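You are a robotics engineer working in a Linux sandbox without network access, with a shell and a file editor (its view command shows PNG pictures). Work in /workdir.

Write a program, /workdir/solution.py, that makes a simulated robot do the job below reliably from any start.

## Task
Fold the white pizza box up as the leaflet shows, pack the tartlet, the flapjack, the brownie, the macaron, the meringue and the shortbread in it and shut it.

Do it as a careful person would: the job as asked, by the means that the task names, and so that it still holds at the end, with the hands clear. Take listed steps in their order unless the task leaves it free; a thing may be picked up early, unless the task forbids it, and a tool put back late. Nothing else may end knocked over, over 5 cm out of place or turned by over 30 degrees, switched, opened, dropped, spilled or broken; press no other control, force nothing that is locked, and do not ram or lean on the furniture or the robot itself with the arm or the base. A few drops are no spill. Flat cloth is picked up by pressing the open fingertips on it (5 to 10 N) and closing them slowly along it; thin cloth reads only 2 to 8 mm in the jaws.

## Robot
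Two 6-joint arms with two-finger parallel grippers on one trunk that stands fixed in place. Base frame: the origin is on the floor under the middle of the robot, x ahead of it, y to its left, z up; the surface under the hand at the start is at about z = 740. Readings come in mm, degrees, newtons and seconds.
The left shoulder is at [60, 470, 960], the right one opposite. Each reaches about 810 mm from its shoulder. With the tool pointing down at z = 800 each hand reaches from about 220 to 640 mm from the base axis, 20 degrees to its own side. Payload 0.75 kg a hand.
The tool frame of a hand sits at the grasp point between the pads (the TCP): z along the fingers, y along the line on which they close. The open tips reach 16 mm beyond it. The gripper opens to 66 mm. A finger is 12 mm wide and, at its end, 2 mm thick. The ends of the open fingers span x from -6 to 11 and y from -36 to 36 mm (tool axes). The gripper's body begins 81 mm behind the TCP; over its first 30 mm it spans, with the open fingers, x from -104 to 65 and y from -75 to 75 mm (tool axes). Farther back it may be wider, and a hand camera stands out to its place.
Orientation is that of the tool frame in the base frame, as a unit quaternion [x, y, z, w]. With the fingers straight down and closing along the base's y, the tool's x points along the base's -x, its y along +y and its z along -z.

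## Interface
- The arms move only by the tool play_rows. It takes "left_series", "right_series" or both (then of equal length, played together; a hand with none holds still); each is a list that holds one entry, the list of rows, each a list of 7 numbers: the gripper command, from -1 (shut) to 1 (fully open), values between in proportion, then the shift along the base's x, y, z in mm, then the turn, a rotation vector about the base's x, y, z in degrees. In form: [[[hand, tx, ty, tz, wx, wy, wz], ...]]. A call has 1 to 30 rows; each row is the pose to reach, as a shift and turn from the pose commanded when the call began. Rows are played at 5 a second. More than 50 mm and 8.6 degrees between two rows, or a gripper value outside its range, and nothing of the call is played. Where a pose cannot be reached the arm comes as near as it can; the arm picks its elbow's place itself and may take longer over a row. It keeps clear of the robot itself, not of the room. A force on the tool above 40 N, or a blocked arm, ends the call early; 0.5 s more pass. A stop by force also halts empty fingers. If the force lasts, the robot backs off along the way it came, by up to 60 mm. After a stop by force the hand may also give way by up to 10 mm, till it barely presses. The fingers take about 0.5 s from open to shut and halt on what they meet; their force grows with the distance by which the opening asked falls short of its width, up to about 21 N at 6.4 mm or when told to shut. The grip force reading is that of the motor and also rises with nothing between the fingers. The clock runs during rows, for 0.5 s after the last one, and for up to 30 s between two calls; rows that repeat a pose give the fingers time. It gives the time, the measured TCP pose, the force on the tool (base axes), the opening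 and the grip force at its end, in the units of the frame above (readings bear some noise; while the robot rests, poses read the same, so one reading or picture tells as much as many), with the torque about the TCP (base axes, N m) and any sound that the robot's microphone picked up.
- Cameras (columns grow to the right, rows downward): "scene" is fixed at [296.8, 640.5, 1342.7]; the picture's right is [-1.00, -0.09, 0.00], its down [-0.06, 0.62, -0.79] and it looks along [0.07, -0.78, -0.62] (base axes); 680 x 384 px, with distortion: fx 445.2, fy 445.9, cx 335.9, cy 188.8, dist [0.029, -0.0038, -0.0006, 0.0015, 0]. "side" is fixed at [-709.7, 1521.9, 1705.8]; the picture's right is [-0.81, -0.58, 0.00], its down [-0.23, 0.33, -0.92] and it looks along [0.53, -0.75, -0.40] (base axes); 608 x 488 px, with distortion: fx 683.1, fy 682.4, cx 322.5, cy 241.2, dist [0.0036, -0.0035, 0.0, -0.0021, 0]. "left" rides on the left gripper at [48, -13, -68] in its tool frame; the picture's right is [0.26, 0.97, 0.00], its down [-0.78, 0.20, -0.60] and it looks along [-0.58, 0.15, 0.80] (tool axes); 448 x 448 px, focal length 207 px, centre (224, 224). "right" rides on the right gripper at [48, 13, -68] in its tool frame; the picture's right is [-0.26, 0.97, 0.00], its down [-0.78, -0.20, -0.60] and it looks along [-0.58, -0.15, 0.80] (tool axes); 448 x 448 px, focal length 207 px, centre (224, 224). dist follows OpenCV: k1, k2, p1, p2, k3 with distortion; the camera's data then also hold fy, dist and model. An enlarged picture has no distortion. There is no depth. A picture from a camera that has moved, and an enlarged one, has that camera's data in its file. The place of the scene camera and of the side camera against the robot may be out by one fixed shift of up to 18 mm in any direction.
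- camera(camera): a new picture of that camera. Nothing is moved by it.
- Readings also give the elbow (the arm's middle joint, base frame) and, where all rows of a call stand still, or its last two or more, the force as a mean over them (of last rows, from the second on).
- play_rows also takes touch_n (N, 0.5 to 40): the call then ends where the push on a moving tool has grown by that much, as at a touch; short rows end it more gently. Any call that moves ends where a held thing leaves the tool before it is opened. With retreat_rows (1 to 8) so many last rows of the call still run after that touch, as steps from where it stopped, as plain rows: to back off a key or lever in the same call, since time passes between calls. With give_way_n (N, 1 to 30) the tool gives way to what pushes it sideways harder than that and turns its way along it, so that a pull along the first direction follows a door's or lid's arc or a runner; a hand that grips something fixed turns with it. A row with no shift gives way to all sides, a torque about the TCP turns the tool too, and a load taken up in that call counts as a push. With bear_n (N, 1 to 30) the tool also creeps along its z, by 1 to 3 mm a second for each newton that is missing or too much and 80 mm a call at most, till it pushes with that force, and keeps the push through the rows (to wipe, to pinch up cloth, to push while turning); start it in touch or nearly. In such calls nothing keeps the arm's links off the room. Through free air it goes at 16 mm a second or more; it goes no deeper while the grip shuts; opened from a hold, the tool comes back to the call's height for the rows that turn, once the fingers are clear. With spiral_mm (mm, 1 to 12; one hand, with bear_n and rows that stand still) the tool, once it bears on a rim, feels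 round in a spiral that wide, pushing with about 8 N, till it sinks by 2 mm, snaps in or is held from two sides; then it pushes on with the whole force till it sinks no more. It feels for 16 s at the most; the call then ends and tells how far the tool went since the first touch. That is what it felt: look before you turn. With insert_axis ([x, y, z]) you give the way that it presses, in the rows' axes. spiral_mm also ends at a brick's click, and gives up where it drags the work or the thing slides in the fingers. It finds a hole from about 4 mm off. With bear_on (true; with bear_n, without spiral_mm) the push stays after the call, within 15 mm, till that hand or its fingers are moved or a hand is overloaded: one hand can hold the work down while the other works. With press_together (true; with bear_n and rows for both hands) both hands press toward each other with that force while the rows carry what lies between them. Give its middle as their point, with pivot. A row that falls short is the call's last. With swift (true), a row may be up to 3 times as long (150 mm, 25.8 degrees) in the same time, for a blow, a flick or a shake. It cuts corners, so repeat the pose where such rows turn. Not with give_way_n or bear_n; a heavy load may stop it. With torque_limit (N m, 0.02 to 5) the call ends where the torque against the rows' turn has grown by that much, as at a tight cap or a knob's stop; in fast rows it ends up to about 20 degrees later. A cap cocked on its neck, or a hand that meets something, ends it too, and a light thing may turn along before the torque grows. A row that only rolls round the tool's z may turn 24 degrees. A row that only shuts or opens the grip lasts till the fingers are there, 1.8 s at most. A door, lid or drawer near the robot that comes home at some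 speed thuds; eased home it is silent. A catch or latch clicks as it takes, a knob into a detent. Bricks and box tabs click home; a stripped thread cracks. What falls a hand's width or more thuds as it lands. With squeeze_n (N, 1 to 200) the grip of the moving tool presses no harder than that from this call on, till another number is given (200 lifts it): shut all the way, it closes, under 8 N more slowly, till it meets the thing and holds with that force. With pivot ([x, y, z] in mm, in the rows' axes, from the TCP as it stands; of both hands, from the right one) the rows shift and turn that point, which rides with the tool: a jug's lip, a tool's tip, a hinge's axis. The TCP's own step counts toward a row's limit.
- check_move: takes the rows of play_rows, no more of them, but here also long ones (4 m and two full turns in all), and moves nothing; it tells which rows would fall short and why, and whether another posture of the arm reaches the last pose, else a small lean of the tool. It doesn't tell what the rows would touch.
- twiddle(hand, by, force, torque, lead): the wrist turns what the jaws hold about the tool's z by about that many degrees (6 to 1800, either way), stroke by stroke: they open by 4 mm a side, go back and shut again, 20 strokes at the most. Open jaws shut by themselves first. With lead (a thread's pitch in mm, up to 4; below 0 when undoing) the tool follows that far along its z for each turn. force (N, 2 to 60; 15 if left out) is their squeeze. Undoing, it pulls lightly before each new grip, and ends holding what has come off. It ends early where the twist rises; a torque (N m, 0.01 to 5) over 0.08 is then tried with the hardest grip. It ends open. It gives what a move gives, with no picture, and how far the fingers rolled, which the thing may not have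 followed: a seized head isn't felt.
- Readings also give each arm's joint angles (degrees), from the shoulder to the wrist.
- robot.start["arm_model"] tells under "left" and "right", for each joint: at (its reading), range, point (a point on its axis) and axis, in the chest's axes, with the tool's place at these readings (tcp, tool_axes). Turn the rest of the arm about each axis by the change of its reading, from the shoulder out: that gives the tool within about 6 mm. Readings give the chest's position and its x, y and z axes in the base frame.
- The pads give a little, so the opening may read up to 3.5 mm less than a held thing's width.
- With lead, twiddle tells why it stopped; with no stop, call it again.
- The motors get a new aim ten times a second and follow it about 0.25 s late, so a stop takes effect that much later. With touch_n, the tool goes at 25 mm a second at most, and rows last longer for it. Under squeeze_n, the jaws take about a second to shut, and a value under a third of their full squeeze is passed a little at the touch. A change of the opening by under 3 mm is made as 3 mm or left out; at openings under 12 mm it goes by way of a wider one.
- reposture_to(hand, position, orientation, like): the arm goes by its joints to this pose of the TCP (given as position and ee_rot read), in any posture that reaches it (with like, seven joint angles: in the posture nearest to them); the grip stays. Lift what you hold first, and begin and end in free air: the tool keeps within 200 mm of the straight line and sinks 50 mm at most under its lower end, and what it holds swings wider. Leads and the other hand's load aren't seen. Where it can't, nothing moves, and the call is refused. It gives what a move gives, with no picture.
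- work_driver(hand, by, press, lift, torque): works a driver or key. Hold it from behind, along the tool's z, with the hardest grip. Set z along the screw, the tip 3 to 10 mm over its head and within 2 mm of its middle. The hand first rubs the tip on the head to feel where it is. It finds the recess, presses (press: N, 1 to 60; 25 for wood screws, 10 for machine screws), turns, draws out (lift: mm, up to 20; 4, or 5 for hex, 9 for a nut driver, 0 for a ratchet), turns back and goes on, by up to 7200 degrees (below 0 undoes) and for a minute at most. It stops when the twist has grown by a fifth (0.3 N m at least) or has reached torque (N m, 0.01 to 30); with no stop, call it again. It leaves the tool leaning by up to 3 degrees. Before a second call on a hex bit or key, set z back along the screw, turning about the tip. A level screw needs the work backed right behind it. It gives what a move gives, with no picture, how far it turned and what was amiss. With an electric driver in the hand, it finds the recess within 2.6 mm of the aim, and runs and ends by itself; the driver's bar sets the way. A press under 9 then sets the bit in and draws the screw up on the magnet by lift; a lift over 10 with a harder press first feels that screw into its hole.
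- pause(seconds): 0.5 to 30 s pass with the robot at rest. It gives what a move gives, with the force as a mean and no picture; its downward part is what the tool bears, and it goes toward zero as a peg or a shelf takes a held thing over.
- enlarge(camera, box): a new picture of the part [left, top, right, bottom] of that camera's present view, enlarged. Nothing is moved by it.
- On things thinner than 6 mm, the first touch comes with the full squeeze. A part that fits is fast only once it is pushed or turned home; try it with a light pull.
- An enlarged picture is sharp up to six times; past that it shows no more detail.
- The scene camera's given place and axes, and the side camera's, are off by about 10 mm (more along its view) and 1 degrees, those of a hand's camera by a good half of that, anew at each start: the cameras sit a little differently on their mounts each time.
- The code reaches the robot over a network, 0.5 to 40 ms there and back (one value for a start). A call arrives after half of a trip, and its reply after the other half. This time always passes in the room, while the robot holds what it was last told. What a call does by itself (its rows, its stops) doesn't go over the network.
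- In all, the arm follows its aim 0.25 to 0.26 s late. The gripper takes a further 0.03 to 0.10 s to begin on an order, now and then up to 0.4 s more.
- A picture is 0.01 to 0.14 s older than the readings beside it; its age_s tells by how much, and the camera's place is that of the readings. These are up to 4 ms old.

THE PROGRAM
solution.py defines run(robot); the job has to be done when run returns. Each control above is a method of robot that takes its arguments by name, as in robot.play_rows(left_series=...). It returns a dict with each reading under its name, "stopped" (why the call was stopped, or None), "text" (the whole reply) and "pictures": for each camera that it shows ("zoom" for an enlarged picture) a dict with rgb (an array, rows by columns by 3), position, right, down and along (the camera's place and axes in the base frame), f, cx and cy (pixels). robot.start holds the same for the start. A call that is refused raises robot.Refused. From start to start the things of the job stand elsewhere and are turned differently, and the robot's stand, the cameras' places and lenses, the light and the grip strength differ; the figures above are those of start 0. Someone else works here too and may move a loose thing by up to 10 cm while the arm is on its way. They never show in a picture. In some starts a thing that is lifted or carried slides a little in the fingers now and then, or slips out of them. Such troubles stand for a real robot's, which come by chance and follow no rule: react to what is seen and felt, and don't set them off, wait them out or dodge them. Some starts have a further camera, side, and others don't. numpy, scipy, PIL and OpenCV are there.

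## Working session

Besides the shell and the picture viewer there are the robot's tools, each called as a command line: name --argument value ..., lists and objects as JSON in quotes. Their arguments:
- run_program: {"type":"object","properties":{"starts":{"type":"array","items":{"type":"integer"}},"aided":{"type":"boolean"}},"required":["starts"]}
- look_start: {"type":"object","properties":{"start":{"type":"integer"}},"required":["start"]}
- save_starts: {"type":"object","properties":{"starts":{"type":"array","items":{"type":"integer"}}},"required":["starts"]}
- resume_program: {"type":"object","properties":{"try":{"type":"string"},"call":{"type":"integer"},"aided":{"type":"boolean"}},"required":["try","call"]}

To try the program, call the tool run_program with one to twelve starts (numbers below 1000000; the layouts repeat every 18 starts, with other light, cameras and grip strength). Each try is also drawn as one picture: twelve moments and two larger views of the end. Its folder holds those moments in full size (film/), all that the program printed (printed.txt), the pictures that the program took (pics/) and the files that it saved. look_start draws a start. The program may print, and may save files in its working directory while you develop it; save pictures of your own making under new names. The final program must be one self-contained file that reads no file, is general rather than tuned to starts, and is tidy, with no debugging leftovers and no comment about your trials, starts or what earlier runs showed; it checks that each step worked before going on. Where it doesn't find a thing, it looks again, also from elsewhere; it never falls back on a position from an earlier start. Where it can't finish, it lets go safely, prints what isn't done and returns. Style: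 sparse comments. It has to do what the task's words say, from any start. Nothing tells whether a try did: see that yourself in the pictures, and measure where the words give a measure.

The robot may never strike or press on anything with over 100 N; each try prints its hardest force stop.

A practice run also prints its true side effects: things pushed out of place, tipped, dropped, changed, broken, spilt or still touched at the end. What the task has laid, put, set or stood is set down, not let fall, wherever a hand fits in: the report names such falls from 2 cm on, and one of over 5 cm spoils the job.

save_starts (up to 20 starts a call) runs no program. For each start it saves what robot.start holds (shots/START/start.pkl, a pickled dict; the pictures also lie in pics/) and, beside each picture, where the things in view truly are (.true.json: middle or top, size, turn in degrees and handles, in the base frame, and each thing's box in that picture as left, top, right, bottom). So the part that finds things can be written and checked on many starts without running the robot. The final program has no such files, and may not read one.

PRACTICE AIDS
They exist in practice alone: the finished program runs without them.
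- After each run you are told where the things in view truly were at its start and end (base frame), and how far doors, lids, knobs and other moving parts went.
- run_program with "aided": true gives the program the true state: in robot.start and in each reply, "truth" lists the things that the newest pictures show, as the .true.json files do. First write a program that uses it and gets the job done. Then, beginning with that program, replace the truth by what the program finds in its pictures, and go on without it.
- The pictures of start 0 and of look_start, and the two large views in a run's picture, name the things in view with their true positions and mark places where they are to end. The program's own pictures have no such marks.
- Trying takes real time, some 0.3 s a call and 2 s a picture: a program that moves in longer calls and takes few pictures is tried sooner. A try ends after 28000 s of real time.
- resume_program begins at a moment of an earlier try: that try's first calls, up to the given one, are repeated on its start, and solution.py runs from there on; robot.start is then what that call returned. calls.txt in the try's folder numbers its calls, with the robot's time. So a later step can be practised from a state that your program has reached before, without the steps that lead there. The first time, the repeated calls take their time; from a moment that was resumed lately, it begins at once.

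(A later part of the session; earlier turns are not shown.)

run_program --starts '[118,154,172,148,147,117,164,163,167,170,175,179]' --aided true

```text
start 118: the program ran to its end; ended at 2077 s after 1451 calls; force stops 6, the hardest at 46 N; side effects: none; picture: runs/106_start118/film.png
truly, at the start (base frame, mm): white pizza box middle [267.0, -233.0, 741.0], turned 173.0 degrees; tartlet middle [441.0, -21.0, 753.0], turned 27.0 degrees; white pizza box inside top [267.0, -234.0, 743.0], turned 173.0 degrees; flapjack middle [516.0, 12.0, 753.0], turned 111.0 degrees; brownie middle [407.0, 58.0, 754.0], turned 18.0 degrees; macaron middle [483.0, 91.0, 754.0], turned 30.0 degrees; meringue middle [374.0, 138.0, 754.0], turned 116.0 degrees; shortbread middle [449.0, 170.0, 752.0], turned 109.0 degrees; white pizza box left side middle [392.0, -249.0, 741.0], turned to 0.0 degrees (shut 90.0, open 0.0); white pizza box left front ear middle [408.0, -117.0, 741.0], turned to -0.0 degrees (shut 90.0, open 0.0); small baking tray middle [445.0, 75.0, 744.0], turned 23.0 degrees; white pizza box front wall middle [283.0, -103.0, 741.0], turned to -0.0 degrees (shut 90.0, open 0.0); white pizza box wall top middle [287.0, -76.0, 741.0], turned to 0.0 degrees (shut 90.0, open 0.0); box leaflet middle [602.0, -333.0, 873.0], turned -88.0 degrees; white pizza box inner wall middle [290.0, -49.0, 741.0], turned to 0.0 degrees (shut 90.0, open 0.0); white pizza box left back ear middle [375.0, -378.0, 741.0], turned to 0.0 degrees (shut 90.0, open 0.0)
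truly, at the end (base frame, mm): white pizza box middle [364.0, -350.0, 742.0], turned -169.0 degrees; tartlet middle [443.0, -18.0, 753.0], turned 28.0 degrees; white pizza box inside top [364.0, -352.0, 743.0], turned -169.0 degrees; flapjack middle [518.0, 14.0, 753.0], turned 112.0 degrees; brownie middle [409.0, 60.0, 754.0], turned 19.0 degrees; macaron middle [484.0, 93.0, 754.0], turned 31.0 degrees; meringue middle [374.0, 139.0, 754.0], turned 117.0 degrees; shortbread middle [449.0, 172.0, 752.0], turned 110.0 degrees; white pizza box lid middle [413.0, -602.0, 741.0], turned to 0.0 degrees (shut 90.0, open 0.0); white pizza box lid flap middle [433.0, -706.0, 761.0], turned to 76.4 degrees (shut 90.0, open 0.0); white pizza box right lid wing middle [299.0, -627.0, 742.0], turned to 0.4 degrees (shut 90.0, open 0.0); white pizza box left lid wing middle [505.0, -587.0, 760.0], turned to 98.9 degrees (shut 90.0, open 0.0); white pizza box back wall middle [389.0, -479.0, 742.0], turned to -0.0 degrees (shut 90.0, open 0.0); white pizza box right back ear middle [310.0, -466.0, 766.0], turned to 89.7 degrees (shut 90.0, open 0.0); white pizza box left back ear middle [457.0, -439.0, 766.0], turned to 87.1 degrees (shut 90.0, open 0.0); white pizza box right side middle [263.0, -370.0, 766.0], turned to 88.6 degrees (shut 90.0, open 0.0)
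truly, parts that move: white pizza box left side turns from 90 (shut) to 0 (open) degrees: 0 at the start, 0 to 146.5 on the way, 89.6 at the end; white pizza box left front ear turns from 90 (shut) to 0 (open) degrees: -0 at the start, -23.8 to 141.7 on the way, 89.6 at the end; white pizza box front wall turns from 90 (shut) to 0 (open) degrees: -0 at the start, -0 to 91.6 on the way, 89.5 at the end; white pizza box wall top turns from 90 (shut) to 0 (open) degrees: 0 at the start, 0 to 80 on the way, 78.3 at the end; white pizza box inner wall turns from 90 (shut) to 0 (open) degrees: 0 at the start, 0 to 112.7 on the way, 100.7 at the end; white pizza box left back ear turns from 90 (shut) to 0 (open) degrees: 0 at the start, -24.2 to 149.4 on the way, 87.1 at the end; white pizza box back wall turns from 90 (shut) to 0 (open) degrees: -0 at the start, -0.4 to 1 on the way, -0 at the end; white pizza box right side turns from 90 (shut) to 0 (open) degrees: 0 at the start, 0 to 144.8 on the way, 88.6 at the end
1451 crease the wings and the flap d(needs_of(flaps) or wishes)
    ~~~~~~~~~^^^^^^^^^^^^^^^^^^^^^^^^^^^
  File "solution.py", line 1547, in fold
    raise Failed(f'the {name} would not stay folded')
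<run_path>.Failed: the near wing would not stay folded

start 154: the program ran to its end; ended at 2106 s after 1436 calls; force stops 6, the hardest at 46 N; side effects: tb box lid is still touched; tb box right dust is still touched; picture: runs/106_start154/film.png
truly, at the start (base frame, mm): white pizza box middle [267.0, -233.0, 741.0], turned 173.0 degrees; tartlet middle [441.0, -21.0, 753.0], turned 27.0 degrees; white pizza box inside top [267.0, -234.0, 743.0], turned 173.0 degrees; flapjack middle [516.0, 12.0, 753.0], turned 111.0 degrees; brownie middle [407.0, 58.0, 754.0], turned 18.0 degrees; macaron middle [483.0, 91.0, 754.0], turned 30.0 degrees; meringue middle [374.0, 138.0, 754.0], turned 116.0 degrees; shortbread middle [449.0, 170.0, 752.0], turned 109.0 degrees; small baking tray middle [445.0, 75.0, 744.0], turned 23.0 degrees; white pizza box front wall middle [283.0, -103.0, 741.0], turned to -0.0 degrees (shut 90.0, open 0.0); white pizza box wall top middle [287.0, -76.0, 741.0], turned to 0.0 degrees (shut 90.0, open 0.0); white pizza box inner wall middle [290.0, -49.0, 741.0], turned to 0.0 degrees (shut 90.0, open 0.0); white pizza box left front ear middle [408.0, -117.0, 741.0], turned to -0.0 degrees (shut 90.0, open 0.0); white pizza box right front ear middle [159.0, -85.0, 741.0], turned to -0.0 degrees (shut 90.0, open 0.0); white pizza box left side middle [392.0, -249.0, 741.0], turned to 0.0 degrees (shut 90.0, open 0.0); white pizza box right side middle [142.0, -217.0, 741.0], turned to 0.0 degrees (shut 90.0, open 0.0)
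truly, at the end (base frame, mm): white pizza box middle [332.0, -176.0, 742.0], turned -163.0 degrees; tartlet middle [446.0, -8.0, 753.0], turned 28.0 degrees; white pizza box inside top [333.0, -177.0, 743.0], turned -163.0 degrees; flapjack middle [521.0, 25.0, 753.0], turned 112.0 degrees; brownie middle [411.0, 71.0, 754.0], turned 19.0 degrees; macaron middle [486.0, 104.0, 754.0], turned 31.0 degrees; meringue middle [376.0, 150.0, 754.0], turned 117.0 degrees; shortbread middle [451.0, 182.0, 752.0], turned 110.0 degrees; white pizza box right lid wing middle [303.0, -456.0, 756.0], turned to 50.6 degrees (shut 90.0, open 0.0); white pizza box lid middle [407.0, -421.0, 741.0], turned to 0.1 degrees (shut 90.0, open 0.0); white pizza box lid flap middle [438.0, -523.0, 760.0], turned to 75.2 degrees (shut 90.0, open 0.0); white pizza box right back ear middle [290.0, -295.0, 766.0], turned to 91.3 degrees (shut 90.0, open 0.0); white pizza box back wall middle [370.0, -301.0, 742.0], turned to -0.2 degrees (shut 90.0, open 0.0); white pizza box left lid wing middle [498.0, -397.0, 760.0], turned to 98.5 degrees (shut 90.0, open 0.0); white pizza box left back ear middle [434.0, -255.0, 766.0], turned to 84.0 degrees (shut 90.0, open 0.0); white pizza box right side middle [235.0, -205.0, 766.0], turned to 88.9 degrees (shut 90.0, open 0.0)
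truly, parts that move: white pizza box front wall turns from 90 (shut) to 0 (open) degrees: -0 at the start, -0 to 91.8 on the way, 89.5 at the end; white pizza box wall top turns from 90 (shut) to 0 (open) degrees: 0 at the start, -0.7 to 82.7 on the way, 80.3 at the end; white pizza box inner wall turns from 90 (shut) to 0 (open) degrees: 0 at the start, -0.7 to 124.1 on the way, 98.7 at the end; white pizza box left front ear turns from 90 (shut) to 0 (open) degrees: -0 at the start, -27.8 to 144 on the way, 89.6 at the end; white pizza box right front ear turns from 90 (shut) to 0 (open) degrees: -0 at the start, -36.8 to 154.1 on the way, 89.6 at the end; white pizza box left side turns from 90 (shut) to 0 (open) degrees: 0 at the start, 0 to 148.1 on the way, 90 at the end; white pizza box right side turns from 90 (shut) to 0 (open) degrees: 0 at the start, 0 to 150.7 on the way, 88.9 at the end; white pizza box back wall turns from 90 (shut) to 0 (open) degrees: -0 at the start, -0.3 to 0.3 on the way, -0.2 at the end
1436 crease the wings and the flap options)
  File "solution.py", line 2318, in call
    if time.time() - T0 > 3720: raise TimeoutError('real time is up')
                                ^^^^^^^^^^^^^^^^^^^^^^^^^^^^^^^^^^^^^
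TimeoutError: real time is up

start 172: the program ran to its end; ended at 2008 s after 1307 calls; force stops 3, the hardest at 46 N; side effects: none; picture: runs/106_start172/film.png
truly, at the start (base frame, mm): white pizza box middle [267.0, -233.0, 741.0], turned 173.0 degrees; tartlet middle [441.0, -21.0, 753.0], turned 27.0 degrees; white pizza box inside top [267.0, -234.0, 743.0], turned 173.0 degrees; flapjack middle [516.0, 12.0, 753.0], turned 111.0 degrees; brownie middle [407.0, 58.0, 754.0], turned 18.0 degrees; macaron middle [483.0, 91.0, 754.0], turned 30.0 degrees; meringue middle [374.0, 138.0, 754.0], turned 116.0 degrees; shortbread middle [449.0, 170.0, 752.0], turned 109.0 degrees; white pizza box left front ear middle [408.0, -117.0, 741.0], turned to -0.0 degrees (shut 90.0, open 0.0); white pizza box left side middle [392.0, -249.0, 741.0], turned to 0.0 degrees (shut 90.0, open 0.0); white pizza box front wall middle [283.0, -103.0, 741.0], turned to -0.0 degrees (shut 90.0, open 0.0); white pizza box wall top middle [287.0, -76.0, 741.0], turned to 0.0 degrees (shut 90.0, open 0.0); white pizza box inner wall middle [290.0, -49.0, 741.0], turned to 0.0 degrees (shut 90.0, open 0.0); small baking tray middle [445.0, 75.0, 744.0], turned 23.0 degrees; box leaflet middle [602.0, -333.0, 873.0], turned -88.0 degrees; white pizza box left back ear middle [375.0, -378.0, 741.0], turned to 0.0 degrees (shut 90.0, open 0.0)
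truly, at the end (base frame, mm): white pizza box middle [329.0, -219.0, 741.0], turned 179.0 degrees; tartlet middle [375.0, -258.0, 752.0], turned 72.0 degrees; white pizza box inside top [329.0, -220.0, 743.0], turned 179.0 degrees; flapjack middle [302.0, -276.0, 752.0], turned 90.0 degrees; brownie middle [300.0, -161.0, 753.0], turned 0.0 degrees; macaron middle [371.0, -163.0, 753.0], turned -14.0 degrees; meringue middle [269.0, -225.0, 753.0], turned -170.0 degrees; shortbread middle [337.0, -215.0, 751.0], turned 89.0 degrees; white pizza box back wall middle [326.0, -326.0, 766.0], turned to 87.5 degrees (shut 90.0, open 0.0); white pizza box left back ear middle [401.0, -324.0, 766.0], turned to 89.4 degrees (shut 90.0, open 0.0); white pizza box lid middle [328.0, -226.0, 787.0], turned to 93.9 degrees (shut 90.0, open 0.0); box leaflet middle [616.0, -336.0, 873.0], turned -92.0 degrees; white pizza box left lid wing middle [423.0, -225.0, 768.0], turned to 99.1 degrees (shut 90.0, open 0.0); white pizza box right lid wing middle [232.0, -221.0, 768.0], turned to 90.1 degrees (shut 90.0, open 0.0); white pizza box left side middle [430.0, -221.0, 766.0], turned to 89.5 degrees (shut 90.0, open 0.0); white pizza box right side middle [227.0, -217.0, 766.0], turned to 89.5 degrees (shut 90.0, open 0.0)
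truly, parts that move: white pizza box left front ear turns from 90 (shut) to 0 (open) degrees: -0 at the start, -35.9 to 145.5 on the way, 89.6 at the end; white pizza box left side turns from 90 (shut) to 0 (open) degrees: 0 at the start, 0 to 150.5 on the way, 89.5 at the end; white pizza box front wall turns from 90 (shut) to 0 (open) degrees: -0 at the start, -0 to 90.6 on the way, 89.5 at the end; white pizza box wall top turns from 90 (shut) to 0 (open) degrees: 0 at the start, -0.7 to 98.2 on the way, 81.1 at the end; white pizza box inner wall turns from 90 (shut) to 0 (open) degrees: 0 at the start, -0.6 to 111.1 on the way, 98 at the end; white pizza box left back ear turns from 90 (shut) to 0 (open) degrees: 0 at the start, -36.4 to 146.3 on the way, 89.4 at the end; white pizza box back wall turns from 90 (shut) to 0 (open) degrees: -0 at the start, -0.6 to 90.6 on the way, 87.5 at the end; white pizza box lid turns from 90 (shut) to 0 (open) degrees: 0 at the start, -3.5 to 93.9 on the way, 93.9 at the end
#1307 end {'ffea': 89.6, 'fwa': 89.5, 'front': 89.5, 'rim': 81.1, 'inner': 98.0, 'fbea': 89.4, 'back': 87.5, 'lid': 93.9, 'fwi': 99.1, 'nwa': 89.5, 'nfea': 89.6, 'flap': 85.8, 'nbea': 89.2, 'nwi': 90.1}

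start 148: the program ran to its end; ended at 1582 s after 1056 calls; force stops 0; side effects: none; picture: runs/106_start148/film.png
truly, at the start (base frame, mm): white pizza box middle [429.0, -202.0, 741.0], turned -169.0 degrees; tartlet middle [378.0, 247.0, 753.0], turned -175.0 degrees; white pizza box inside top [429.0, -204.0, 743.0], turned -169.0 degrees; flapjack middle [296.0, 246.0, 753.0], turned -91.0 degrees; brownie middle [379.0, 161.0, 754.0], turned 176.0 degrees; macaron middle [297.0, 160.0, 754.0], turned -172.0 degrees; meringue middle [380.0, 75.0, 754.0], turned -86.0 degrees; shortbread middle [298.0, 74.0, 752.0], turned -93.0 degrees; small baking tray middle [338.0, 160.0, 744.0], turned -179.0 degrees; white pizza box right front ear middle [281.0, -95.0, 741.0], turned to -0.0 degrees (shut 90.0, open 0.0); white pizza box wall top middle [399.0, -47.0, 741.0], turned to 0.0 degrees (shut 90.0, open 0.0); white pizza box front wall middle [404.0, -74.0, 741.0], turned to -0.0 degrees (shut 90.0, open 0.0); white pizza box inner wall middle [394.0, -20.0, 741.0], turned to 0.0 degrees (shut 90.0, open 0.0); white pizza box right side middle [305.0, -225.0, 741.0], turned to 0.0 degrees (shut 90.0, open 0.0); white pizza box left front ear middle [527.0, -49.0, 741.0], turned to -0.0 degrees (shut 90.0, open 0.0); white pizza box right back ear middle [329.0, -353.0, 741.0], turned to 0.0 degrees (shut 90.0, open 0.0)
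truly, at the end (base frame, mm): white pizza box middle [321.0, -120.0, 741.0], turned 175.0 degrees; tartlet middle [365.0, -151.0, 752.0], turned 178.0 degrees; white pizza box inside top [321.0, -121.0, 743.0], turned 175.0 degrees; flapjack middle [294.0, -168.0, 752.0], turned -95.0 degrees; brownie middle [287.0, -60.0, 753.0], turned 83.0 degrees; macaron middle [371.0, -70.0, 753.0], turned 151.0 degrees; meringue middle [272.0, -106.0, 753.0], turned -164.0 degrees; shortbread middle [331.0, -104.0, 751.0], turned -96.0 degrees; small baking tray middle [338.0, 160.0, 744.0], turned -179.0 degrees; white pizza box back wall middle [311.0, -227.0, 766.0], turned to 87.5 degrees (shut 90.0, open 0.0); white pizza box left back ear middle [386.0, -229.0, 766.0], turned to 89.4 degrees (shut 90.0, open 0.0); white pizza box right back ear middle [237.0, -216.0, 766.0], turned to 89.7 degrees (shut 90.0, open 0.0); white pizza box wall top middle [330.0, -16.0, 790.0], turned to 81.4 degrees (shut 90.0, open 0.0); white pizza box lid middle [320.0, -127.0, 786.0], turned to 94.3 degrees (shut 90.0, open 0.0); white pizza box right front ear middle [258.0, -10.0, 766.0], turned to 89.6 degrees (shut 90.0, open 0.0)
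truly, parts that move: white pizza box right front ear turns from 90 (shut) to 0 (open) degrees: -0 at the start, -25 to 145.7 on the way, 89.6 at the end; white pizza box wall top turns from 90 (shut) to 0 (open) degrees: 0 at the start, -0.1 to 97.6 on the way, 81.4 at the end; white pizza box front wall turns from 90 (shut) to 0 (open) degrees: -0 at the start, -0 to 90.7 on the way, 89.5 at the end; white pizza box inner wall turns from 90 (shut) to 0 (open) degrees: 0 at the start, -1.6 to 110.5 on the way, 97.6 at the end; white pizza box right side turns from 90 (shut) to 0 (open) degrees: 0 at the start, 0 to 145.4 on the way, 88.8 at the end; white pizza box left front ear turns from 90 (shut) to 0 (open) degrees: -0 at the start, -28.2 to 145.9 on the way, 89.6 at the end; white pizza box right back ear turns from 90 (shut) to 0 (open) degrees: 0 at the start, -25 to 160 on the way, 89.7 at the end; white pizza box back wall turns from 90 (shut) to 0 (open) degrees: -0 at the start, -0.3 to 90.5 on the way, 87.5 at the end
#1056 end {'nfea': 89.6, 'rim': 81.4, 'front': 89.5, 'inner': 97.6, 'nwa': 88.8, 'ffea': 89.6, 'nbea': 89.7, 'back': 87.5, 'lid': 94.3, 'nwi': 92.8, 'fbea': 89.4, 'fwa': 89.7, 'fwi': 98.3, 'flap': 85.4}

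start 147: the program ran to its end; ended at 1510 s after 1015 calls; force stops 2, the hardest at 46 N; side effects: none; picture: runs/106_start147/film.png
truly, at the start (base frame, mm): white pizza box middle [457.0, -161.0, 741.0], turned 172.0 degrees; tartlet middle [670.0, 144.0, 753.0], turned 84.0 degrees; white pizza box inside top [457.0, -162.0, 743.0], turned 172.0 degrees; flapjack middle [684.0, 225.0, 753.0], turned 168.0 degrees; brownie middle [586.0, 159.0, 754.0], turned 75.0 degrees; macaron middle [599.0, 240.0, 754.0], turned 87.0 degrees; meringue middle [501.0, 173.0, 754.0], turned 173.0 degrees; shortbread middle [515.0, 254.0, 752.0], turned 166.0 degrees; white pizza box right side middle [333.0, -143.0, 741.0], turned to 0.0 degrees (shut 90.0, open 0.0); white pizza box right front ear middle [351.0, -12.0, 741.0], turned to -0.0 degrees (shut 90.0, open 0.0); white pizza box front wall middle [475.0, -31.0, 741.0], turned to -0.0 degrees (shut 90.0, open 0.0); white pizza box wall top middle [479.0, -4.0, 741.0], turned to 0.0 degrees (shut 90.0, open 0.0); white pizza box right back ear middle [315.0, -272.0, 741.0], turned to 0.0 degrees (shut 90.0, open 0.0); white pizza box inner wall middle [483.0, 22.0, 741.0], turned to 0.0 degrees (shut 90.0, open 0.0); white pizza box back wall middle [439.0, -290.0, 741.0], turned to -0.0 degrees (shut 90.0, open 0.0); white pizza box left side middle [582.0, -178.0, 741.0], turned to 0.0 degrees (shut 90.0, open 0.0)
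truly, at the end (base frame, mm): white pizza box middle [359.0, -1.0, 741.0], turned 167.0 degrees; tartlet middle [393.0, -43.0, 752.0], turned 89.0 degrees; white pizza box inside top [359.0, -2.0, 743.0], turned 167.0 degrees; flapjack middle [323.0, -49.0, 752.0], turned 167.0 degrees; brownie middle [323.0, 54.0, 753.0], turned 76.0 degrees; macaron middle [415.0, 41.0, 753.0], turned 155.0 degrees; meringue middle [311.0, -1.0, 753.0], turned 146.0 degrees; shortbread middle [370.0, 4.0, 751.0], turned 167.0 degrees; white pizza box right front ear middle [312.0, 116.0, 766.0], turned to 89.6 degrees (shut 90.0, open 0.0); white pizza box wall top middle [382.0, 100.0, 790.0], turned to 81.4 degrees (shut 90.0, open 0.0); white pizza box front wall middle [383.0, 103.0, 766.0], turned to 89.5 degrees (shut 90.0, open 0.0); white pizza box inner wall middle [381.0, 96.0, 767.0], turned to 97.7 degrees (shut 90.0, open 0.0); white pizza box lid flap middle [380.0, 92.0, 763.0], turned to 85.4 degrees (shut 90.0, open 0.0); white pizza box left front ear middle [453.0, 84.0, 766.0], turned to 89.6 degrees (shut 90.0, open 0.0); white pizza box right side middle [260.0, 22.0, 766.0], turned to 89.6 degrees (shut 90.0, open 0.0); white pizza box right lid wing middle [265.0, 16.0, 767.0], turned to 94.6 degrees (shut 90.0, open 0.0)
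truly, parts that move: white pizza box right side turns from 90 (shut) to 0 (open) degrees: 0 at the start, 0 to 152.8 on the way, 89.6 at the end; white pizza box right front ear turns from 90 (shut) to 0 (open) degrees: -0 at the start, -43.7 to 145.3 on the way, 89.6 at the end; white pizza box front wall turns from 90 (shut) to 0 (open) degrees: -0 at the start, -0 to 90.6 on the way, 89.5 at the end; white pizza box wall top turns from 90 (shut) to 0 (open) degrees: 0 at the start, -0.1 to 97.5 on the way, 81.4 at the end; white pizza box right back ear turns from 90 (shut) to 0 (open) degrees: 0 at the start, -44.1 to 146.9 on the way, 89.4 at the end; white pizza box inner wall turns from 90 (shut) to 0 (open) degrees: 0 at the start, -1.3 to 110.7 on the way, 97.7 at the end; white pizza box back wall turns from 90 (shut) to 0 (open) degrees: -0 at the start, -0.4 to 90.5 on the way, 87.5 at the end; white pizza box left side turns from 90 (shut) to 0 (open) degrees: 0 at the start, 0 to 145.9 on the way, 89.4 at the end
#1015 end {'nwa': 89.6, 'nfea': 89.6, 'front': 89.5, 'rim': 81.4, 'nbea': 89.4, 'inner': 97.7, 'back': 87.5, 'fwa': 89.4, 'lid': 94.3, 'nwi': 94.6, 'fbea': 89.4, 'fwi': 95.7, 'ffea': 89.6, 'flap': 85.4}

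start 117: the program ran to its end; ended at 2270 s after 1551 calls; force stops 4, the hardest at 46 N; side effects: none; picture: runs/106_start117/film.png
truly, at the start (base frame, mm): white pizza box middle [438.0, -298.0, 741.0], turned -166.0 degrees; tartlet middle [529.0, 70.0, 753.0], turned 108.0 degrees; white pizza box inside top [438.0, -299.0, 743.0], turned -166.0 degrees; flapjack middle [510.0, 149.0, 753.0], turned -168.0 degrees; brownie middle [446.0, 49.0, 754.0], turned 99.0 degrees; macaron middle [426.0, 128.0, 754.0], turned 111.0 degrees; meringue middle [363.0, 28.0, 754.0], turned -163.0 degrees; shortbread middle [343.0, 107.0, 752.0], turned -170.0 degrees; small baking tray middle [436.0, 89.0, 744.0], turned 104.0 degrees; white pizza box right front ear middle [284.0, -199.0, 741.0], turned to -0.0 degrees (shut 90.0, open 0.0); white pizza box wall top middle [400.0, -144.0, 741.0], turned to 0.0 degrees (shut 90.0, open 0.0); white pizza box inner wall middle [393.0, -118.0, 741.0], turned to 0.0 degrees (shut 90.0, open 0.0); white pizza box front wall middle [406.0, -171.0, 741.0], turned to -0.0 degrees (shut 90.0, open 0.0); white pizza box right side middle [316.0, -328.0, 741.0], turned to 0.0 degrees (shut 90.0, open 0.0); white pizza box left front ear middle [528.0, -139.0, 741.0], turned to -0.0 degrees (shut 90.0, open 0.0); white pizza box left side middle [560.0, -268.0, 741.0], turned to 0.0 degrees (shut 90.0, open 0.0)
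truly, at the end (base frame, mm): white pizza box middle [364.0, -163.0, 741.0], turned -168.0 degrees; tartlet middle [413.0, -184.0, 752.0], turned 59.0 degrees; white pizza box inside top [365.0, -164.0, 743.0], turned -168.0 degrees; flapjack middle [498.0, 118.0, 753.0], turned -168.0 degrees; brownie middle [446.0, 49.0, 754.0], turned 99.0 degrees; macaron middle [426.0, 128.0, 754.0], turned 111.0 degrees; meringue middle [363.0, 28.0, 754.0], turned -163.0 degrees; shortbread middle [343.0, 108.0, 752.0], turned -170.0 degrees; small baking tray middle [436.0, 89.0, 744.0], turned 104.0 degrees; white pizza box lid flap middle [416.0, -411.0, 950.0], turned to 74.1 degrees (shut 90.0, open 0.0); white pizza box left front ear middle [415.0, -47.0, 766.0], turned to 89.6 degrees (shut 90.0, open 0.0); white pizza box wall top middle [343.0, -61.0, 790.0], turned to 81.6 degrees (shut 90.0, open 0.0); white pizza box front wall middle [343.0, -58.0, 766.0], turned to 89.5 degrees (shut 90.0, open 0.0); white pizza box inner wall middle [344.0, -65.0, 767.0], turned to 97.4 degrees (shut 90.0, open 0.0); white pizza box right lid wing middle [310.0, -370.0, 867.0], turned to 94.8 degrees (shut 90.0, open 0.0); white pizza box lid middle [406.0, -363.0, 853.0], turned to 13.1 degrees (shut 90.0, open 0.0)
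truly, parts that move: white pizza box right front ear turns from 90 (shut) to 0 (open) degrees: -0 at the start, -27 to 141.4 on the way, 89.6 at the end; white pizza box wall top turns from 90 (shut) to 0 (open) degrees: 0 at the start, -0.1 to 97.4 on the way, 81.6 at the end; white pizza box inner wall turns from 90 (shut) to 0 (open) degrees: 0 at the start, 0 to 110.7 on the way, 97.4 at the end; white pizza box front wall turns from 90 (shut) to 0 (open) degrees: -0 at the start, -0 to 92.2 on the way, 89.5 at the end; white pizza box right side turns from 90 (shut) to 0 (open) degrees: 0 at the start, 0 to 146 on the way, 88.8 at the end; white pizza box left front ear turns from 90 (shut) to 0 (open) degrees: -0 at the start, -17 to 142.4 on the way, 89.6 at the end; white pizza box left side turns from 90 (shut) to 0 (open) degrees: 0 at the start, 0 to 143.8 on the way, 88.8 at the end; white pizza box right back ear turns from 90 (shut) to 0 (open) degrees: 0 at the start, -27 to 159.6 on the way, 93.9 at the end
1551 pack the pastries ^^^^^^^^
  File "solution.py", line 2318, in call
    if time.time() - T0 > 3720: raise TimeoutError('real time is up')
                                ^^^^^^^^^^^^^^^^^^^^^^^^^^^^^^^^^^^^^
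TimeoutError: real time is up

start 164: the program ran to its end; ended at 1638 s after 1088 calls; force stops 0; side effects: none; picture: runs/106_start164/film.png
truly, at the start (base frame, mm): white pizza box middle [505.0, -363.0, 741.0], turned 153.0 degrees; tartlet middle [656.0, 103.0, 753.0], turned 128.0 degrees; white pizza box inside top [504.0, -364.0, 743.0], turned 153.0 degrees; flapjack middle [610.0, 171.0, 753.0], turned -148.0 degrees; brownie middle [585.0, 54.0, 754.0], turned 119.0 degrees; macaron middle [539.0, 122.0, 754.0], turned 131.0 degrees; meringue middle [514.0, 6.0, 754.0], turned -143.0 degrees; shortbread middle [468.0, 74.0, 752.0], turned -150.0 degrees; white pizza box right front ear middle [452.0, -188.0, 741.0], turned to -0.0 degrees (shut 90.0, open 0.0); white pizza box right side middle [393.0, -306.0, 741.0], turned to 0.0 degrees (shut 90.0, open 0.0); white pizza box front wall middle [564.0, -246.0, 741.0], turned to -0.0 degrees (shut 90.0, open 0.0); white pizza box wall top middle [576.0, -221.0, 741.0], turned to 0.0 degrees (shut 90.0, open 0.0); white pizza box right back ear middle [335.0, -423.0, 741.0], turned to 0.0 degrees (shut 90.0, open 0.0); white pizza box inner wall middle [588.0, -197.0, 741.0], turned to 0.0 degrees (shut 90.0, open 0.0); white pizza box back wall middle [447.0, -480.0, 741.0], turned to -0.0 degrees (shut 90.0, open 0.0); white pizza box left front ear middle [677.0, -300.0, 741.0], turned to -0.0 degrees (shut 90.0, open 0.0)
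truly, at the end (base frame, mm): white pizza box middle [412.0, -229.0, 741.0], turned -162.0 degrees; tartlet middle [454.0, -226.0, 752.0], turned 75.0 degrees; white pizza box inside top [413.0, -231.0, 743.0], turned -162.0 degrees; flapjack middle [400.0, -265.0, 752.0], turned 105.0 degrees; brownie middle [349.0, -186.0, 753.0], turned 109.0 degrees; macaron middle [441.0, -166.0, 753.0], turned 74.0 degrees; meringue middle [399.0, -198.0, 753.0], turned -146.0 degrees; shortbread middle [357.0, -262.0, 751.0], turned 109.0 degrees; white pizza box right back ear middle [374.0, -351.0, 766.0], turned to 89.6 degrees (shut 90.0, open 0.0); white pizza box back wall middle [446.0, -331.0, 766.0], turned to 89.6 degrees (shut 90.0, open 0.0); white pizza box right lid wing middle [322.0, -262.0, 767.0], turned to 94.1 degrees (shut 90.0, open 0.0); white pizza box right side middle [316.0, -261.0, 766.0], turned to 89.4 degrees (shut 90.0, open 0.0); white pizza box lid middle [414.0, -234.0, 786.0], turned to 92.3 degrees (shut 90.0, open 0.0); white pizza box left back ear middle [516.0, -304.0, 766.0], turned to 89.6 degrees (shut 90.0, open 0.0); small baking tray middle [552.0, 127.0, 744.0], turned 111.0 degrees
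truly, parts that move: white pizza box right front ear turns from 90 (shut) to 0 (open) degrees: -0 at the start, -26 to 145.6 on the way, 89.6 at the end; white pizza box right side turns from 90 (shut) to 0 (open) degrees: 0 at the start, 0 to 147.3 on the way, 89.4 at the end; white pizza box front wall turns from 90 (shut) to 0 (open) degrees: -0 at the start, -0 to 91.2 on the way, 89.5 at the end; white pizza box wall top turns from 90 (shut) to 0 (open) degrees: 0 at the start, -0.1 to 81.2 on the way, 78.9 at the end; white pizza box right back ear turns from 90 (shut) to 0 (open) degrees: 0 at the start, -26.3 to 154.9 on the way, 89.6 at the end; white pizza box inner wall turns from 90 (shut) to 0 (open) degrees: 0 at the start, -1.6 to 111.5 on the way, 100.1 at the end; white pizza box back wall turns from 90 (shut) to 0 (open) degrees: -0 at the start, -0.8 to 90.5 on the way, 89.6 at the end; white pizza box left front ear turns from 90 (shut) to 0 (open) degrees: -0 at the start, -29.1 to 141.2 on the way, 89.6 at the end
#1088 end {'nfea': 89.6, 'nwa': 89.4, 'front': 89.5, 'rim': 78.9, 'nbea': 89.6, 'inner': 100.1, 'back': 89.6, 'ffea': 89.6, 'lid': 92.3, 'nwi': 94.1, 'fbea': 89.6, 'fwi': 98.7, 'fwa': 88.7, 'flap': 87.9}

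start 163: the program ran to its end; ended at 1930 s after 1297 calls; force stops 3, the hardest at 48 N; side effects: none; picture: runs/106_start163/film.png
truly, at the start (base frame, mm): white pizza box middle [383.0, -206.0, 741.0], turned 178.0 degrees; tartlet middle [324.0, 184.0, 753.0], turned -59.0 degrees; white pizza box inside top [383.0, -207.0, 743.0], turned 178.0 degrees; flapjack middle [361.0, 111.0, 753.0], turned 25.0 degrees; brownie middle [400.0, 223.0, 754.0], turned -68.0 degrees; macaron middle [438.0, 150.0, 754.0], turned -56.0 degrees; meringue middle [476.0, 263.0, 754.0], turned 30.0 degrees; shortbread middle [514.0, 190.0, 752.0], turned 23.0 degrees; small baking tray middle [419.0, 187.0, 744.0], turned -63.0 degrees; white pizza box right front ear middle [263.0, -69.0, 741.0], turned to -0.0 degrees (shut 90.0, open 0.0); white pizza box front wall middle [388.0, -75.0, 741.0], turned to -0.0 degrees (shut 90.0, open 0.0); white pizza box wall top middle [389.0, -48.0, 741.0], turned to 0.0 degrees (shut 90.0, open 0.0); white pizza box inner wall middle [390.0, -21.0, 741.0], turned to 0.0 degrees (shut 90.0, open 0.0); white pizza box right side middle [258.0, -201.0, 741.0], turned to 0.0 degrees (shut 90.0, open 0.0); white pizza box left front ear middle [513.0, -78.0, 741.0], turned to -0.0 degrees (shut 90.0, open 0.0); white pizza box right back ear middle [253.0, -331.0, 741.0], turned to 0.0 degrees (shut 90.0, open 0.0)
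truly, at the end (base frame, mm): white pizza box middle [339.0, -73.0, 741.0], turned 179.0 degrees; tartlet middle [387.0, -106.0, 752.0], turned -59.0 degrees; white pizza box inside top [339.0, -75.0, 743.0], turned 179.0 degrees; flapjack middle [315.0, -125.0, 752.0], turned -91.0 degrees; brownie middle [294.0, -18.0, 753.0], turned -91.0 degrees; macaron middle [383.0, -21.0, 753.0], turned -101.0 degrees; meringue middle [288.0, -67.0, 753.0], turned -30.0 degrees; shortbread middle [348.0, -58.0, 751.0], turned -91.0 degrees; small baking tray middle [417.0, 186.0, 744.0], turned -63.0 degrees; white pizza box wall top middle [340.0, 30.0, 790.0], turned to 81.1 degrees (shut 90.0, open 0.0); white pizza box front wall middle [340.0, 34.0, 766.0], turned to 89.5 degrees (shut 90.0, open 0.0); white pizza box right front ear middle [268.0, 31.0, 766.0], turned to 89.6 degrees (shut 90.0, open 0.0); white pizza box inner wall middle [340.0, 27.0, 767.0], turned to 97.9 degrees (shut 90.0, open 0.0); white pizza box lid flap middle [340.0, 22.0, 763.0], turned to 85.9 degrees (shut 90.0, open 0.0); white pizza box left front ear middle [413.0, 29.0, 766.0], turned to 89.6 degrees (shut 90.0, open 0.0); white pizza box back wall middle [338.0, -181.0, 766.0], turned to 87.9 degrees (shut 90.0, open 0.0)
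truly, parts that move: white pizza box right front ear turns from 90 (shut) to 0 (open) degrees: -0 at the start, -29.2 to 147.9 on the way, 89.6 at the end; white pizza box front wall turns from 90 (shut) to 0 (open) degrees: -0 at the start, -0.1 to 90.7 on the way, 89.5 at the end; white pizza box wall top turns from 90 (shut) to 0 (open) degrees: 0 at the start, 0 to 97.5 on the way, 81.1 at the end; white pizza box inner wall turns from 90 (shut) to 0 (open) degrees: 0 at the start, 0 to 111.3 on the way, 97.9 at the end; white pizza box right side turns from 90 (shut) to 0 (open) degrees: 0 at the start, 0 to 148.8 on the way, 89.4 at the end; white pizza box left front ear turns from 90 (shut) to 0 (open) degrees: -0 at the start, -17.8 to 142 on the way, 89.6 at the end; white pizza box right back ear turns from 90 (shut) to 0 (open) degrees: 0 at the start, -29.7 to 156.5 on the way, 89.4 at the end; white pizza box back wall turns from 90 (shut) to 0 (open) degrees: -0 at the start, -0.1 to 90.5 on the way, 87.9 at the end
#1297 end {'nfea': 89.6, 'front': 89.5, 'rim': 81.1, 'inner': 97.9, 'nwa': 89.4, 'ffea': 89.6, 'nbea': 89.4, 'back': 87.9, 'lid': 93.9, 'fbea': 89.4, 'nwi': 93.8, 'fwa': 89.0, 'fwi': 97.2, 'flap': 85.9}

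start 167: the program ran to its end; ended at 1762 s after 1236 calls; force stops 5, the hardest at 43 N; side effects: none; picture: runs/106_start167/film.png
truly, at the start (base frame, mm): white pizza box middle [308.0, -118.0, 741.0], turned -174.0 degrees; tartlet middle [437.0, 270.0, 753.0], turned -113.0 degrees; white pizza box inside top [308.0, -120.0, 743.0], turned -174.0 degrees; flapjack middle [400.0, 196.0, 753.0], turned -29.0 degrees; brownie middle [513.0, 231.0, 754.0], turned -122.0 degrees; macaron middle [477.0, 158.0, 754.0], turned -110.0 degrees; meringue middle [590.0, 192.0, 754.0], turned -24.0 degrees; shortbread middle [553.0, 119.0, 752.0], turned -31.0 degrees; white pizza box front wall middle [293.0, 12.0, 741.0], turned to -0.0 degrees (shut 90.0, open 0.0); white pizza box left side middle [432.0, -104.0, 741.0], turned to 0.0 degrees (shut 90.0, open 0.0); white pizza box wall top middle [290.0, 39.0, 741.0], turned to 0.0 degrees (shut 90.0, open 0.0); white pizza box left front ear middle [418.0, 27.0, 741.0], turned to -0.0 degrees (shut 90.0, open 0.0); white pizza box inner wall middle [287.0, 66.0, 741.0], turned to 0.0 degrees (shut 90.0, open 0.0); white pizza box right side middle [183.0, -132.0, 741.0], turned to 0.0 degrees (shut 90.0, open 0.0); white pizza box back wall middle [322.0, -248.0, 741.0], turned to -0.0 degrees (shut 90.0, open 0.0); small baking tray middle [495.0, 194.0, 744.0], turned -117.0 degrees
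truly, at the end (base frame, mm): white pizza box middle [409.0, -43.0, 742.0], turned 178.0 degrees; tartlet middle [437.0, 270.0, 753.0], turned -113.0 degrees; white pizza box inside top [409.0, -44.0, 743.0], turned 178.0 degrees; flapjack middle [400.0, 196.0, 753.0], turned -29.0 degrees; brownie middle [513.0, 231.0, 754.0], turned -122.0 degrees; macaron middle [477.0, 158.0, 754.0], turned -110.0 degrees; meringue middle [590.0, 192.0, 754.0], turned -24.0 degrees; shortbread middle [553.0, 119.0, 752.0], turned -31.0 degrees; white pizza box lid middle [399.0, -299.0, 741.0], turned to 0.0 degrees (shut 90.0, open 0.0); white pizza box right lid wing middle [283.0, -298.0, 742.0], turned to 0.3 degrees (shut 90.0, open 0.0); white pizza box right back ear middle [330.0, -144.0, 766.0], turned to 88.6 degrees (shut 90.0, open 0.0); white pizza box back wall middle [404.0, -173.0, 742.0], turned to -0.0 degrees (shut 90.0, open 0.0); white pizza box left lid wing middle [494.0, -306.0, 760.0], turned to 97.2 degrees (shut 90.0, open 0.0); white pizza box lid flap middle [395.0, -405.0, 761.0], turned to 76.3 degrees (shut 90.0, open 0.0); white pizza box left back ear middle [480.0, -152.0, 766.0], turned to 83.3 degrees (shut 90.0, open 0.0); box leaflet middle [627.0, -274.0, 873.0], turned -89.0 degrees
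truly, parts that move: white pizza box front wall turns from 90 (shut) to 0 (open) degrees: -0 at the start, -0 to 90.8 on the way, 89.5 at the end; white pizza box left side turns from 90 (shut) to 0 (open) degrees: 0 at the start, 0 to 143.5 on the way, 88.8 at the end; white pizza box wall top turns from 90 (shut) to 0 (open) degrees: 0 at the start, -0.1 to 97.4 on the way, 82.1 at the end; white pizza box left front ear turns from 90 (shut) to 0 (open) degrees: -0 at the start, -16.8 to 143.7 on the way, 89.6 at the end; white pizza box inner wall turns from 90 (shut) to 0 (open) degrees: 0 at the start, -1.6 to 110.4 on the way, 97 at the end; white pizza box right side turns from 90 (shut) to 0 (open) degrees: 0 at the start, 0 to 149.6 on the way, 89.3 at the end; white pizza box back wall turns from 90 (shut) to 0 (open) degrees: -0 at the start, -0.3 to 0.3 on the way, -0 at the end; white pizza box right front ear turns from 90 (shut) to 0 (open) degrees: -0 at the start, -32.3 to 140.2 on the way, 89.6 at the end
1236 crease the wings and the flap d(needs_of(flaps) or wishes)
    ~~~~~~~~~^^^^^^^^^^^^^^^^^^^^^^^^^^^
  File "solution.py", line 1547, in fold
    raise Failed(f'the {name} would not stay folded')
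<run_path>.Failed: the near wing would not stay folded

start 170: the program ran to its end; ended at 1928 s after 1290 calls; force stops 3, the hardest at 43 N; side effects: none; picture: runs/106_start170/film.png
truly, at the start (base frame, mm): white pizza box middle [348.0, -148.0, 741.0], turned 179.0 degrees; tartlet middle [622.0, 291.0, 753.0], turned 163.0 degrees; white pizza box inside top [348.0, -150.0, 743.0], turned 179.0 degrees; flapjack middle [546.0, 321.0, 753.0], turned -113.0 degrees; brownie middle [591.0, 211.0, 754.0], turned 154.0 degrees; macaron middle [514.0, 241.0, 754.0], turned 166.0 degrees; meringue middle [559.0, 131.0, 754.0], turned -108.0 degrees; shortbread middle [483.0, 161.0, 752.0], turned -115.0 degrees; white pizza box front wall middle [350.0, -17.0, 741.0], turned to -0.0 degrees (shut 90.0, open 0.0); white pizza box wall top middle [351.0, 10.0, 741.0], turned to 0.0 degrees (shut 90.0, open 0.0); white pizza box inner wall middle [351.0, 37.0, 741.0], turned to 0.0 degrees (shut 90.0, open 0.0); white pizza box right front ear middle [225.0, -14.0, 741.0], turned to -0.0 degrees (shut 90.0, open 0.0); white pizza box left front ear middle [476.0, -17.0, 741.0], turned to -0.0 degrees (shut 90.0, open 0.0); white pizza box right side middle [223.0, -146.0, 741.0], turned to 0.0 degrees (shut 90.0, open 0.0); white pizza box left side middle [474.0, -150.0, 741.0], turned to 0.0 degrees (shut 90.0, open 0.0); white pizza box back wall middle [346.0, -279.0, 741.0], turned to -0.0 degrees (shut 90.0, open 0.0)
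truly, at the end (base frame, mm): white pizza box middle [338.0, 3.0, 741.0], turned 173.0 degrees; tartlet middle [380.0, -32.0, 752.0], turned 124.0 degrees; white pizza box inside top [337.0, 1.0, 743.0], turned 173.0 degrees; flapjack middle [308.0, -47.0, 752.0], turned 83.0 degrees; brownie middle [298.0, 61.0, 753.0], turned 83.0 degrees; macaron middle [387.0, 49.0, 753.0], turned 96.0 degrees; meringue middle [291.0, 13.0, 753.0], turned 141.0 degrees; shortbread middle [346.0, 21.0, 751.0], turned -97.0 degrees; white pizza box wall top middle [350.0, 106.0, 790.0], turned to 83.3 degrees (shut 90.0, open 0.0); white pizza box right front ear middle [278.0, 114.0, 766.0], turned to 89.6 degrees (shut 90.0, open 0.0); white pizza box front wall middle [350.0, 109.0, 766.0], turned to 89.4 degrees (shut 90.0, open 0.0); white pizza box inner wall middle [349.0, 102.0, 767.0], turned to 95.8 degrees (shut 90.0, open 0.0); white pizza box lid flap middle [349.0, 97.0, 763.0], turned to 85.4 degrees (shut 90.0, open 0.0); white pizza box left front ear middle [422.0, 97.0, 766.0], turned to 89.6 degrees (shut 90.0, open 0.0); small baking tray middle [552.0, 226.0, 744.0], turned 159.0 degrees; white pizza box lid middle [337.0, -4.0, 786.0], turned to 94.3 degrees (shut 90.0, open 0.0)
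truly, parts that move: white pizza box front wall turns from 90 (shut) to 0 (open) degrees: -0 at the start, -0 to 91.1 on the way, 89.4 at the end; white pizza box wall top turns from 90 (shut) to 0 (open) degrees: 0 at the start, 0 to 97.4 on the way, 83.3 at the end; white pizza box inner wall turns from 90 (shut) to 0 (open) degrees: 0 at the start, 0 to 109.9 on the way, 95.8 at the end; white pizza box right front ear turns from 90 (shut) to 0 (open) degrees: -0 at the start, -30.1 to 142.2 on the way, 89.6 at the end; white pizza box left front ear turns from 90 (shut) to 0 (open) degrees: -0 at the start, -19.5 to 140.6 on the way, 89.6 at the end; white pizza box right side turns from 90 (shut) to 0 (open) degrees: 0 at the start, 0 to 149 on the way, 89.6 at the end; white pizza box left side turns from 90 (shut) to 0 (open) degrees: 0 at the start, 0 to 144.9 on the way, 89.6 at the end; white pizza box back wall turns from 90 (shut) to 0 (open) degrees: -0 at the start, -0.6 to 90.5 on the way, 87.5 at the end
#1290 end {'front': 89.4, 'rim': 83.3, 'inner': 95.8, 'nfea': 89.6, 'ffea': 89.6, 'nwa': 89.6, 'fwa': 89.6, 'back': 87.5, 'nbea': 89.4, 'lid': 94.3, 'fbea': 89.4, 'nwi': 95.7, 'fwi': 96.7, 'flap': 85.4}

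start 175: the program ran to its end; ended at 1562 s after 1054 calls; force stops 0; side effects: none; picture: runs/106_start175/film.png
truly, at the start (base frame, mm): white pizza box middle [361.0, -262.0, 741.0], turned 168.0 degrees; tartlet middle [532.0, 112.0, 753.0], turned 102.0 degrees; white pizza box inside top [360.0, -264.0, 743.0], turned 168.0 degrees; flapjack middle [520.0, 193.0, 753.0], turned -174.0 degrees; brownie middle [447.0, 100.0, 754.0], turned 93.0 degrees; macaron middle [435.0, 181.0, 754.0], turned 105.0 degrees; meringue middle [362.0, 87.0, 754.0], turned -169.0 degrees; shortbread middle [350.0, 169.0, 752.0], turned -176.0 degrees; white pizza box front wall middle [388.0, -134.0, 741.0], turned to -0.0 degrees (shut 90.0, open 0.0); white pizza box wall top middle [394.0, -107.0, 741.0], turned to 0.0 degrees (shut 90.0, open 0.0); white pizza box right front ear middle [266.0, -106.0, 741.0], turned to -0.0 degrees (shut 90.0, open 0.0); white pizza box inner wall middle [399.0, -81.0, 741.0], turned to 0.0 degrees (shut 90.0, open 0.0); white pizza box right side middle [238.0, -236.0, 741.0], turned to 0.0 degrees (shut 90.0, open 0.0); small baking tray middle [441.0, 140.0, 744.0], turned 98.0 degrees; white pizza box left front ear middle [511.0, -158.0, 741.0], turned to -0.0 degrees (shut 90.0, open 0.0); white pizza box left side middle [484.0, -288.0, 741.0], turned to 0.0 degrees (shut 90.0, open 0.0)
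truly, at the end (base frame, mm): white pizza box middle [358.0, -110.0, 741.0], turned 179.0 degrees; tartlet middle [406.0, -137.0, 752.0], turned 128.0 degrees; white pizza box inside top [358.0, -111.0, 743.0], turned 179.0 degrees; flapjack middle [334.0, -158.0, 752.0], turned 89.0 degrees; brownie middle [313.0, -53.0, 753.0], turned 10.0 degrees; macaron middle [404.0, -57.0, 753.0], turned 44.0 degrees; meringue middle [310.0, -104.0, 753.0], turned 130.0 degrees; shortbread middle [367.0, -97.0, 751.0], turned 88.0 degrees; small baking tray middle [442.0, 140.0, 744.0], turned 98.0 degrees; white pizza box back wall middle [356.0, -217.0, 766.0], turned to 88.8 degrees (shut 90.0, open 0.0); white pizza box right back ear middle [281.0, -211.0, 766.0], turned to 89.5 degrees (shut 90.0, open 0.0); white pizza box left back ear middle [431.0, -215.0, 766.0], turned to 89.5 degrees (shut 90.0, open 0.0); white pizza box wall top middle [361.0, -6.0, 790.0], turned to 78.7 degrees (shut 90.0, open 0.0); white pizza box right front ear middle [288.0, -5.0, 766.0], turned to 89.6 degrees (shut 90.0, open 0.0); white pizza box front wall middle [361.0, -3.0, 766.0], turned to 89.5 degrees (shut 90.0, open 0.0); white pizza box inner wall middle [361.0, -10.0, 767.0], turned to 100.3 degrees (shut 90.0, open 0.0)
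truly, parts that move: white pizza box front wall turns from 90 (shut) to 0 (open) degrees: -0 at the start, -0 to 91.8 on the way, 89.5 at the end; white pizza box wall top turns from 90 (shut) to 0 (open) degrees: 0 at the start, 0 to 80.8 on the way, 78.7 at the end; white pizza box right front ear turns from 90 (shut) to 0 (open) degrees: -0 at the start, -52.2 to 139.6 on the way, 89.6 at the end; white pizza box inner wall turns from 90 (shut) to 0 (open) degrees: 0 at the start, 0 to 116.5 on the way, 100.3 at the end; white pizza box right side turns from 90 (shut) to 0 (open) degrees: 0 at the start, 0 to 155.5 on the way, 88.8 at the end; white pizza box left front ear turns from 90 (shut) to 0 (open) degrees: -0 at the start, -15.3 to 142.4 on the way, 89.6 at the end; white pizza box left side turns from 90 (shut) to 0 (open) degrees: 0 at the start, 0 to 143.2 on the way, 89.1 at the end; white pizza box back wall turns from 90 (shut) to 0 (open) degrees: -0 at the start, -0.7 to 90.5 on the way, 88.8 at the end
#1054 end {'front': 89.5, 'rim': 78.7, 'nfea': 89.6, 'inner': 100.3, 'nwa': 88.8, 'ffea': 89.6, 'fwa': 89.1, 'back': 88.8, 'nbea': 89.5, 'lid': 93.0, 'fbea': 89.5, 'nwi': 96.4, 'fwi': 97.1, 'flap': 87.0}

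start 179: the program ran to its end; ended at 1737 s after 1141 calls; force stops 5, the hardest at 47 N; side effects: none; picture: runs/106_start179/film.png
truly, at the start (base frame, mm): white pizza box middle [414.0, -131.0, 741.0], turned 170.0 degrees; tartlet middle [579.0, 134.0, 753.0], turned 46.0 degrees; white pizza box inside top [414.0, -133.0, 743.0], turned 170.0 degrees; flapjack middle [639.0, 190.0, 753.0], turned 130.0 degrees; brownie middle [521.0, 198.0, 754.0], turned 37.0 degrees; macaron middle [581.0, 253.0, 754.0], turned 49.0 degrees; meringue middle [463.0, 262.0, 754.0], turned 135.0 degrees; shortbread middle [524.0, 317.0, 752.0], turned 128.0 degrees; white pizza box right front ear middle [315.0, 22.0, 741.0], turned to -0.0 degrees (shut 90.0, open 0.0); white pizza box right side middle [291.0, -109.0, 741.0], turned to 0.0 degrees (shut 90.0, open 0.0); white pizza box front wall middle [438.0, -3.0, 741.0], turned to -0.0 degrees (shut 90.0, open 0.0); white pizza box wall top middle [443.0, 24.0, 741.0], turned to 0.0 degrees (shut 90.0, open 0.0); white pizza box inner wall middle [447.0, 51.0, 741.0], turned to 0.0 degrees (shut 90.0, open 0.0); white pizza box right back ear middle [267.0, -237.0, 741.0], turned to 0.0 degrees (shut 90.0, open 0.0); small baking tray middle [551.0, 226.0, 744.0], turned 42.0 degrees; white pizza box back wall middle [391.0, -260.0, 741.0], turned to -0.0 degrees (shut 90.0, open 0.0)
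truly, at the end (base frame, mm): white pizza box middle [337.0, -2.0, 741.0], turned 167.0 degrees; tartlet middle [377.0, -41.0, 752.0], turned 4.0 degrees; white pizza box inside top [337.0, -3.0, 743.0], turned 167.0 degrees; flapjack middle [303.0, -49.0, 752.0], turned 78.0 degrees; brownie middle [306.0, 62.0, 753.0], turned -13.0 degrees; macaron middle [393.0, 36.0, 753.0], turned -24.0 degrees; meringue middle [289.0, 15.0, 753.0], turned 62.0 degrees; shortbread middle [345.0, 14.0, 751.0], turned 77.0 degrees; white pizza box right front ear middle [237.0, 138.0, 765.0], turned to -68.0 degrees (shut 90.0, open 0.0); white pizza box wall top middle [360.0, 99.0, 790.0], turned to 81.7 degrees (shut 90.0, open 0.0); white pizza box front wall middle [361.0, 102.0, 766.0], turned to 89.4 degrees (shut 90.0, open 0.0); white pizza box inner wall middle [359.0, 96.0, 767.0], turned to 97.3 degrees (shut 90.0, open 0.0); white pizza box lid flap middle [358.0, 91.0, 763.0], turned to 85.4 degrees (shut 90.0, open 0.0); white pizza box left front ear middle [431.0, 83.0, 766.0], turned to 89.6 degrees (shut 90.0, open 0.0); small baking tray middle [551.0, 225.0, 744.0], turned 42.0 degrees; white pizza box right side middle [238.0, 21.0, 766.0], turned to 89.6 degrees (shut 90.0, open 0.0)
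truly, parts that move: white pizza box right front ear turns from 90 (shut) to 0 (open) degrees: -0 at the start, -69.7 to 0.1 on the way, -68 at the end; white pizza box right side turns from 90 (shut) to 0 (open) degrees: 0 at the start, 0 to 156.9 on the way, 89.6 at the end; white pizza box front wall turns from 90 (shut) to 0 (open) degrees: -0 at the start, -0.1 to 90 on the way, 89.4 at the end; white pizza box wall top turns from 90 (shut) to 0 (open) degrees: 0 at the start, -0.1 to 92.8 on the way, 81.7 at the end; white pizza box inner wall turns from 90 (shut) to 0 (open) degrees: 0 at the start, 0 to 110 on the way, 97.3 at the end; white pizza box right back ear turns from 90 (shut) to 0 (open) degrees: 0 at the start, -57.8 to 156.9 on the way, 89.7 at the end; white pizza box back wall turns from 90 (shut) to 0 (open) degrees: -0 at the start, -0.3 to 90.6 on the way, 87.5 at the end; white pizza box lid turns from 90 (shut) to 0 (open) degrees: 0 at the start, -2.9 to 94.3 on the way, 94.3 at the end
#1141 end {'nfea': -68.0, 'nwa': 89.6, 'front': 89.4, 'rim': 81.7, 'inner': 97.3, 'nbea': 89.7, 'back': 87.5, 'lid': 94.3, 'fbea': 89.5, 'nwi': 94.0, 'fwa': 89.6, 'fwi': 98.4, 'ffea': 89.6, 'flap': 85.4}
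```

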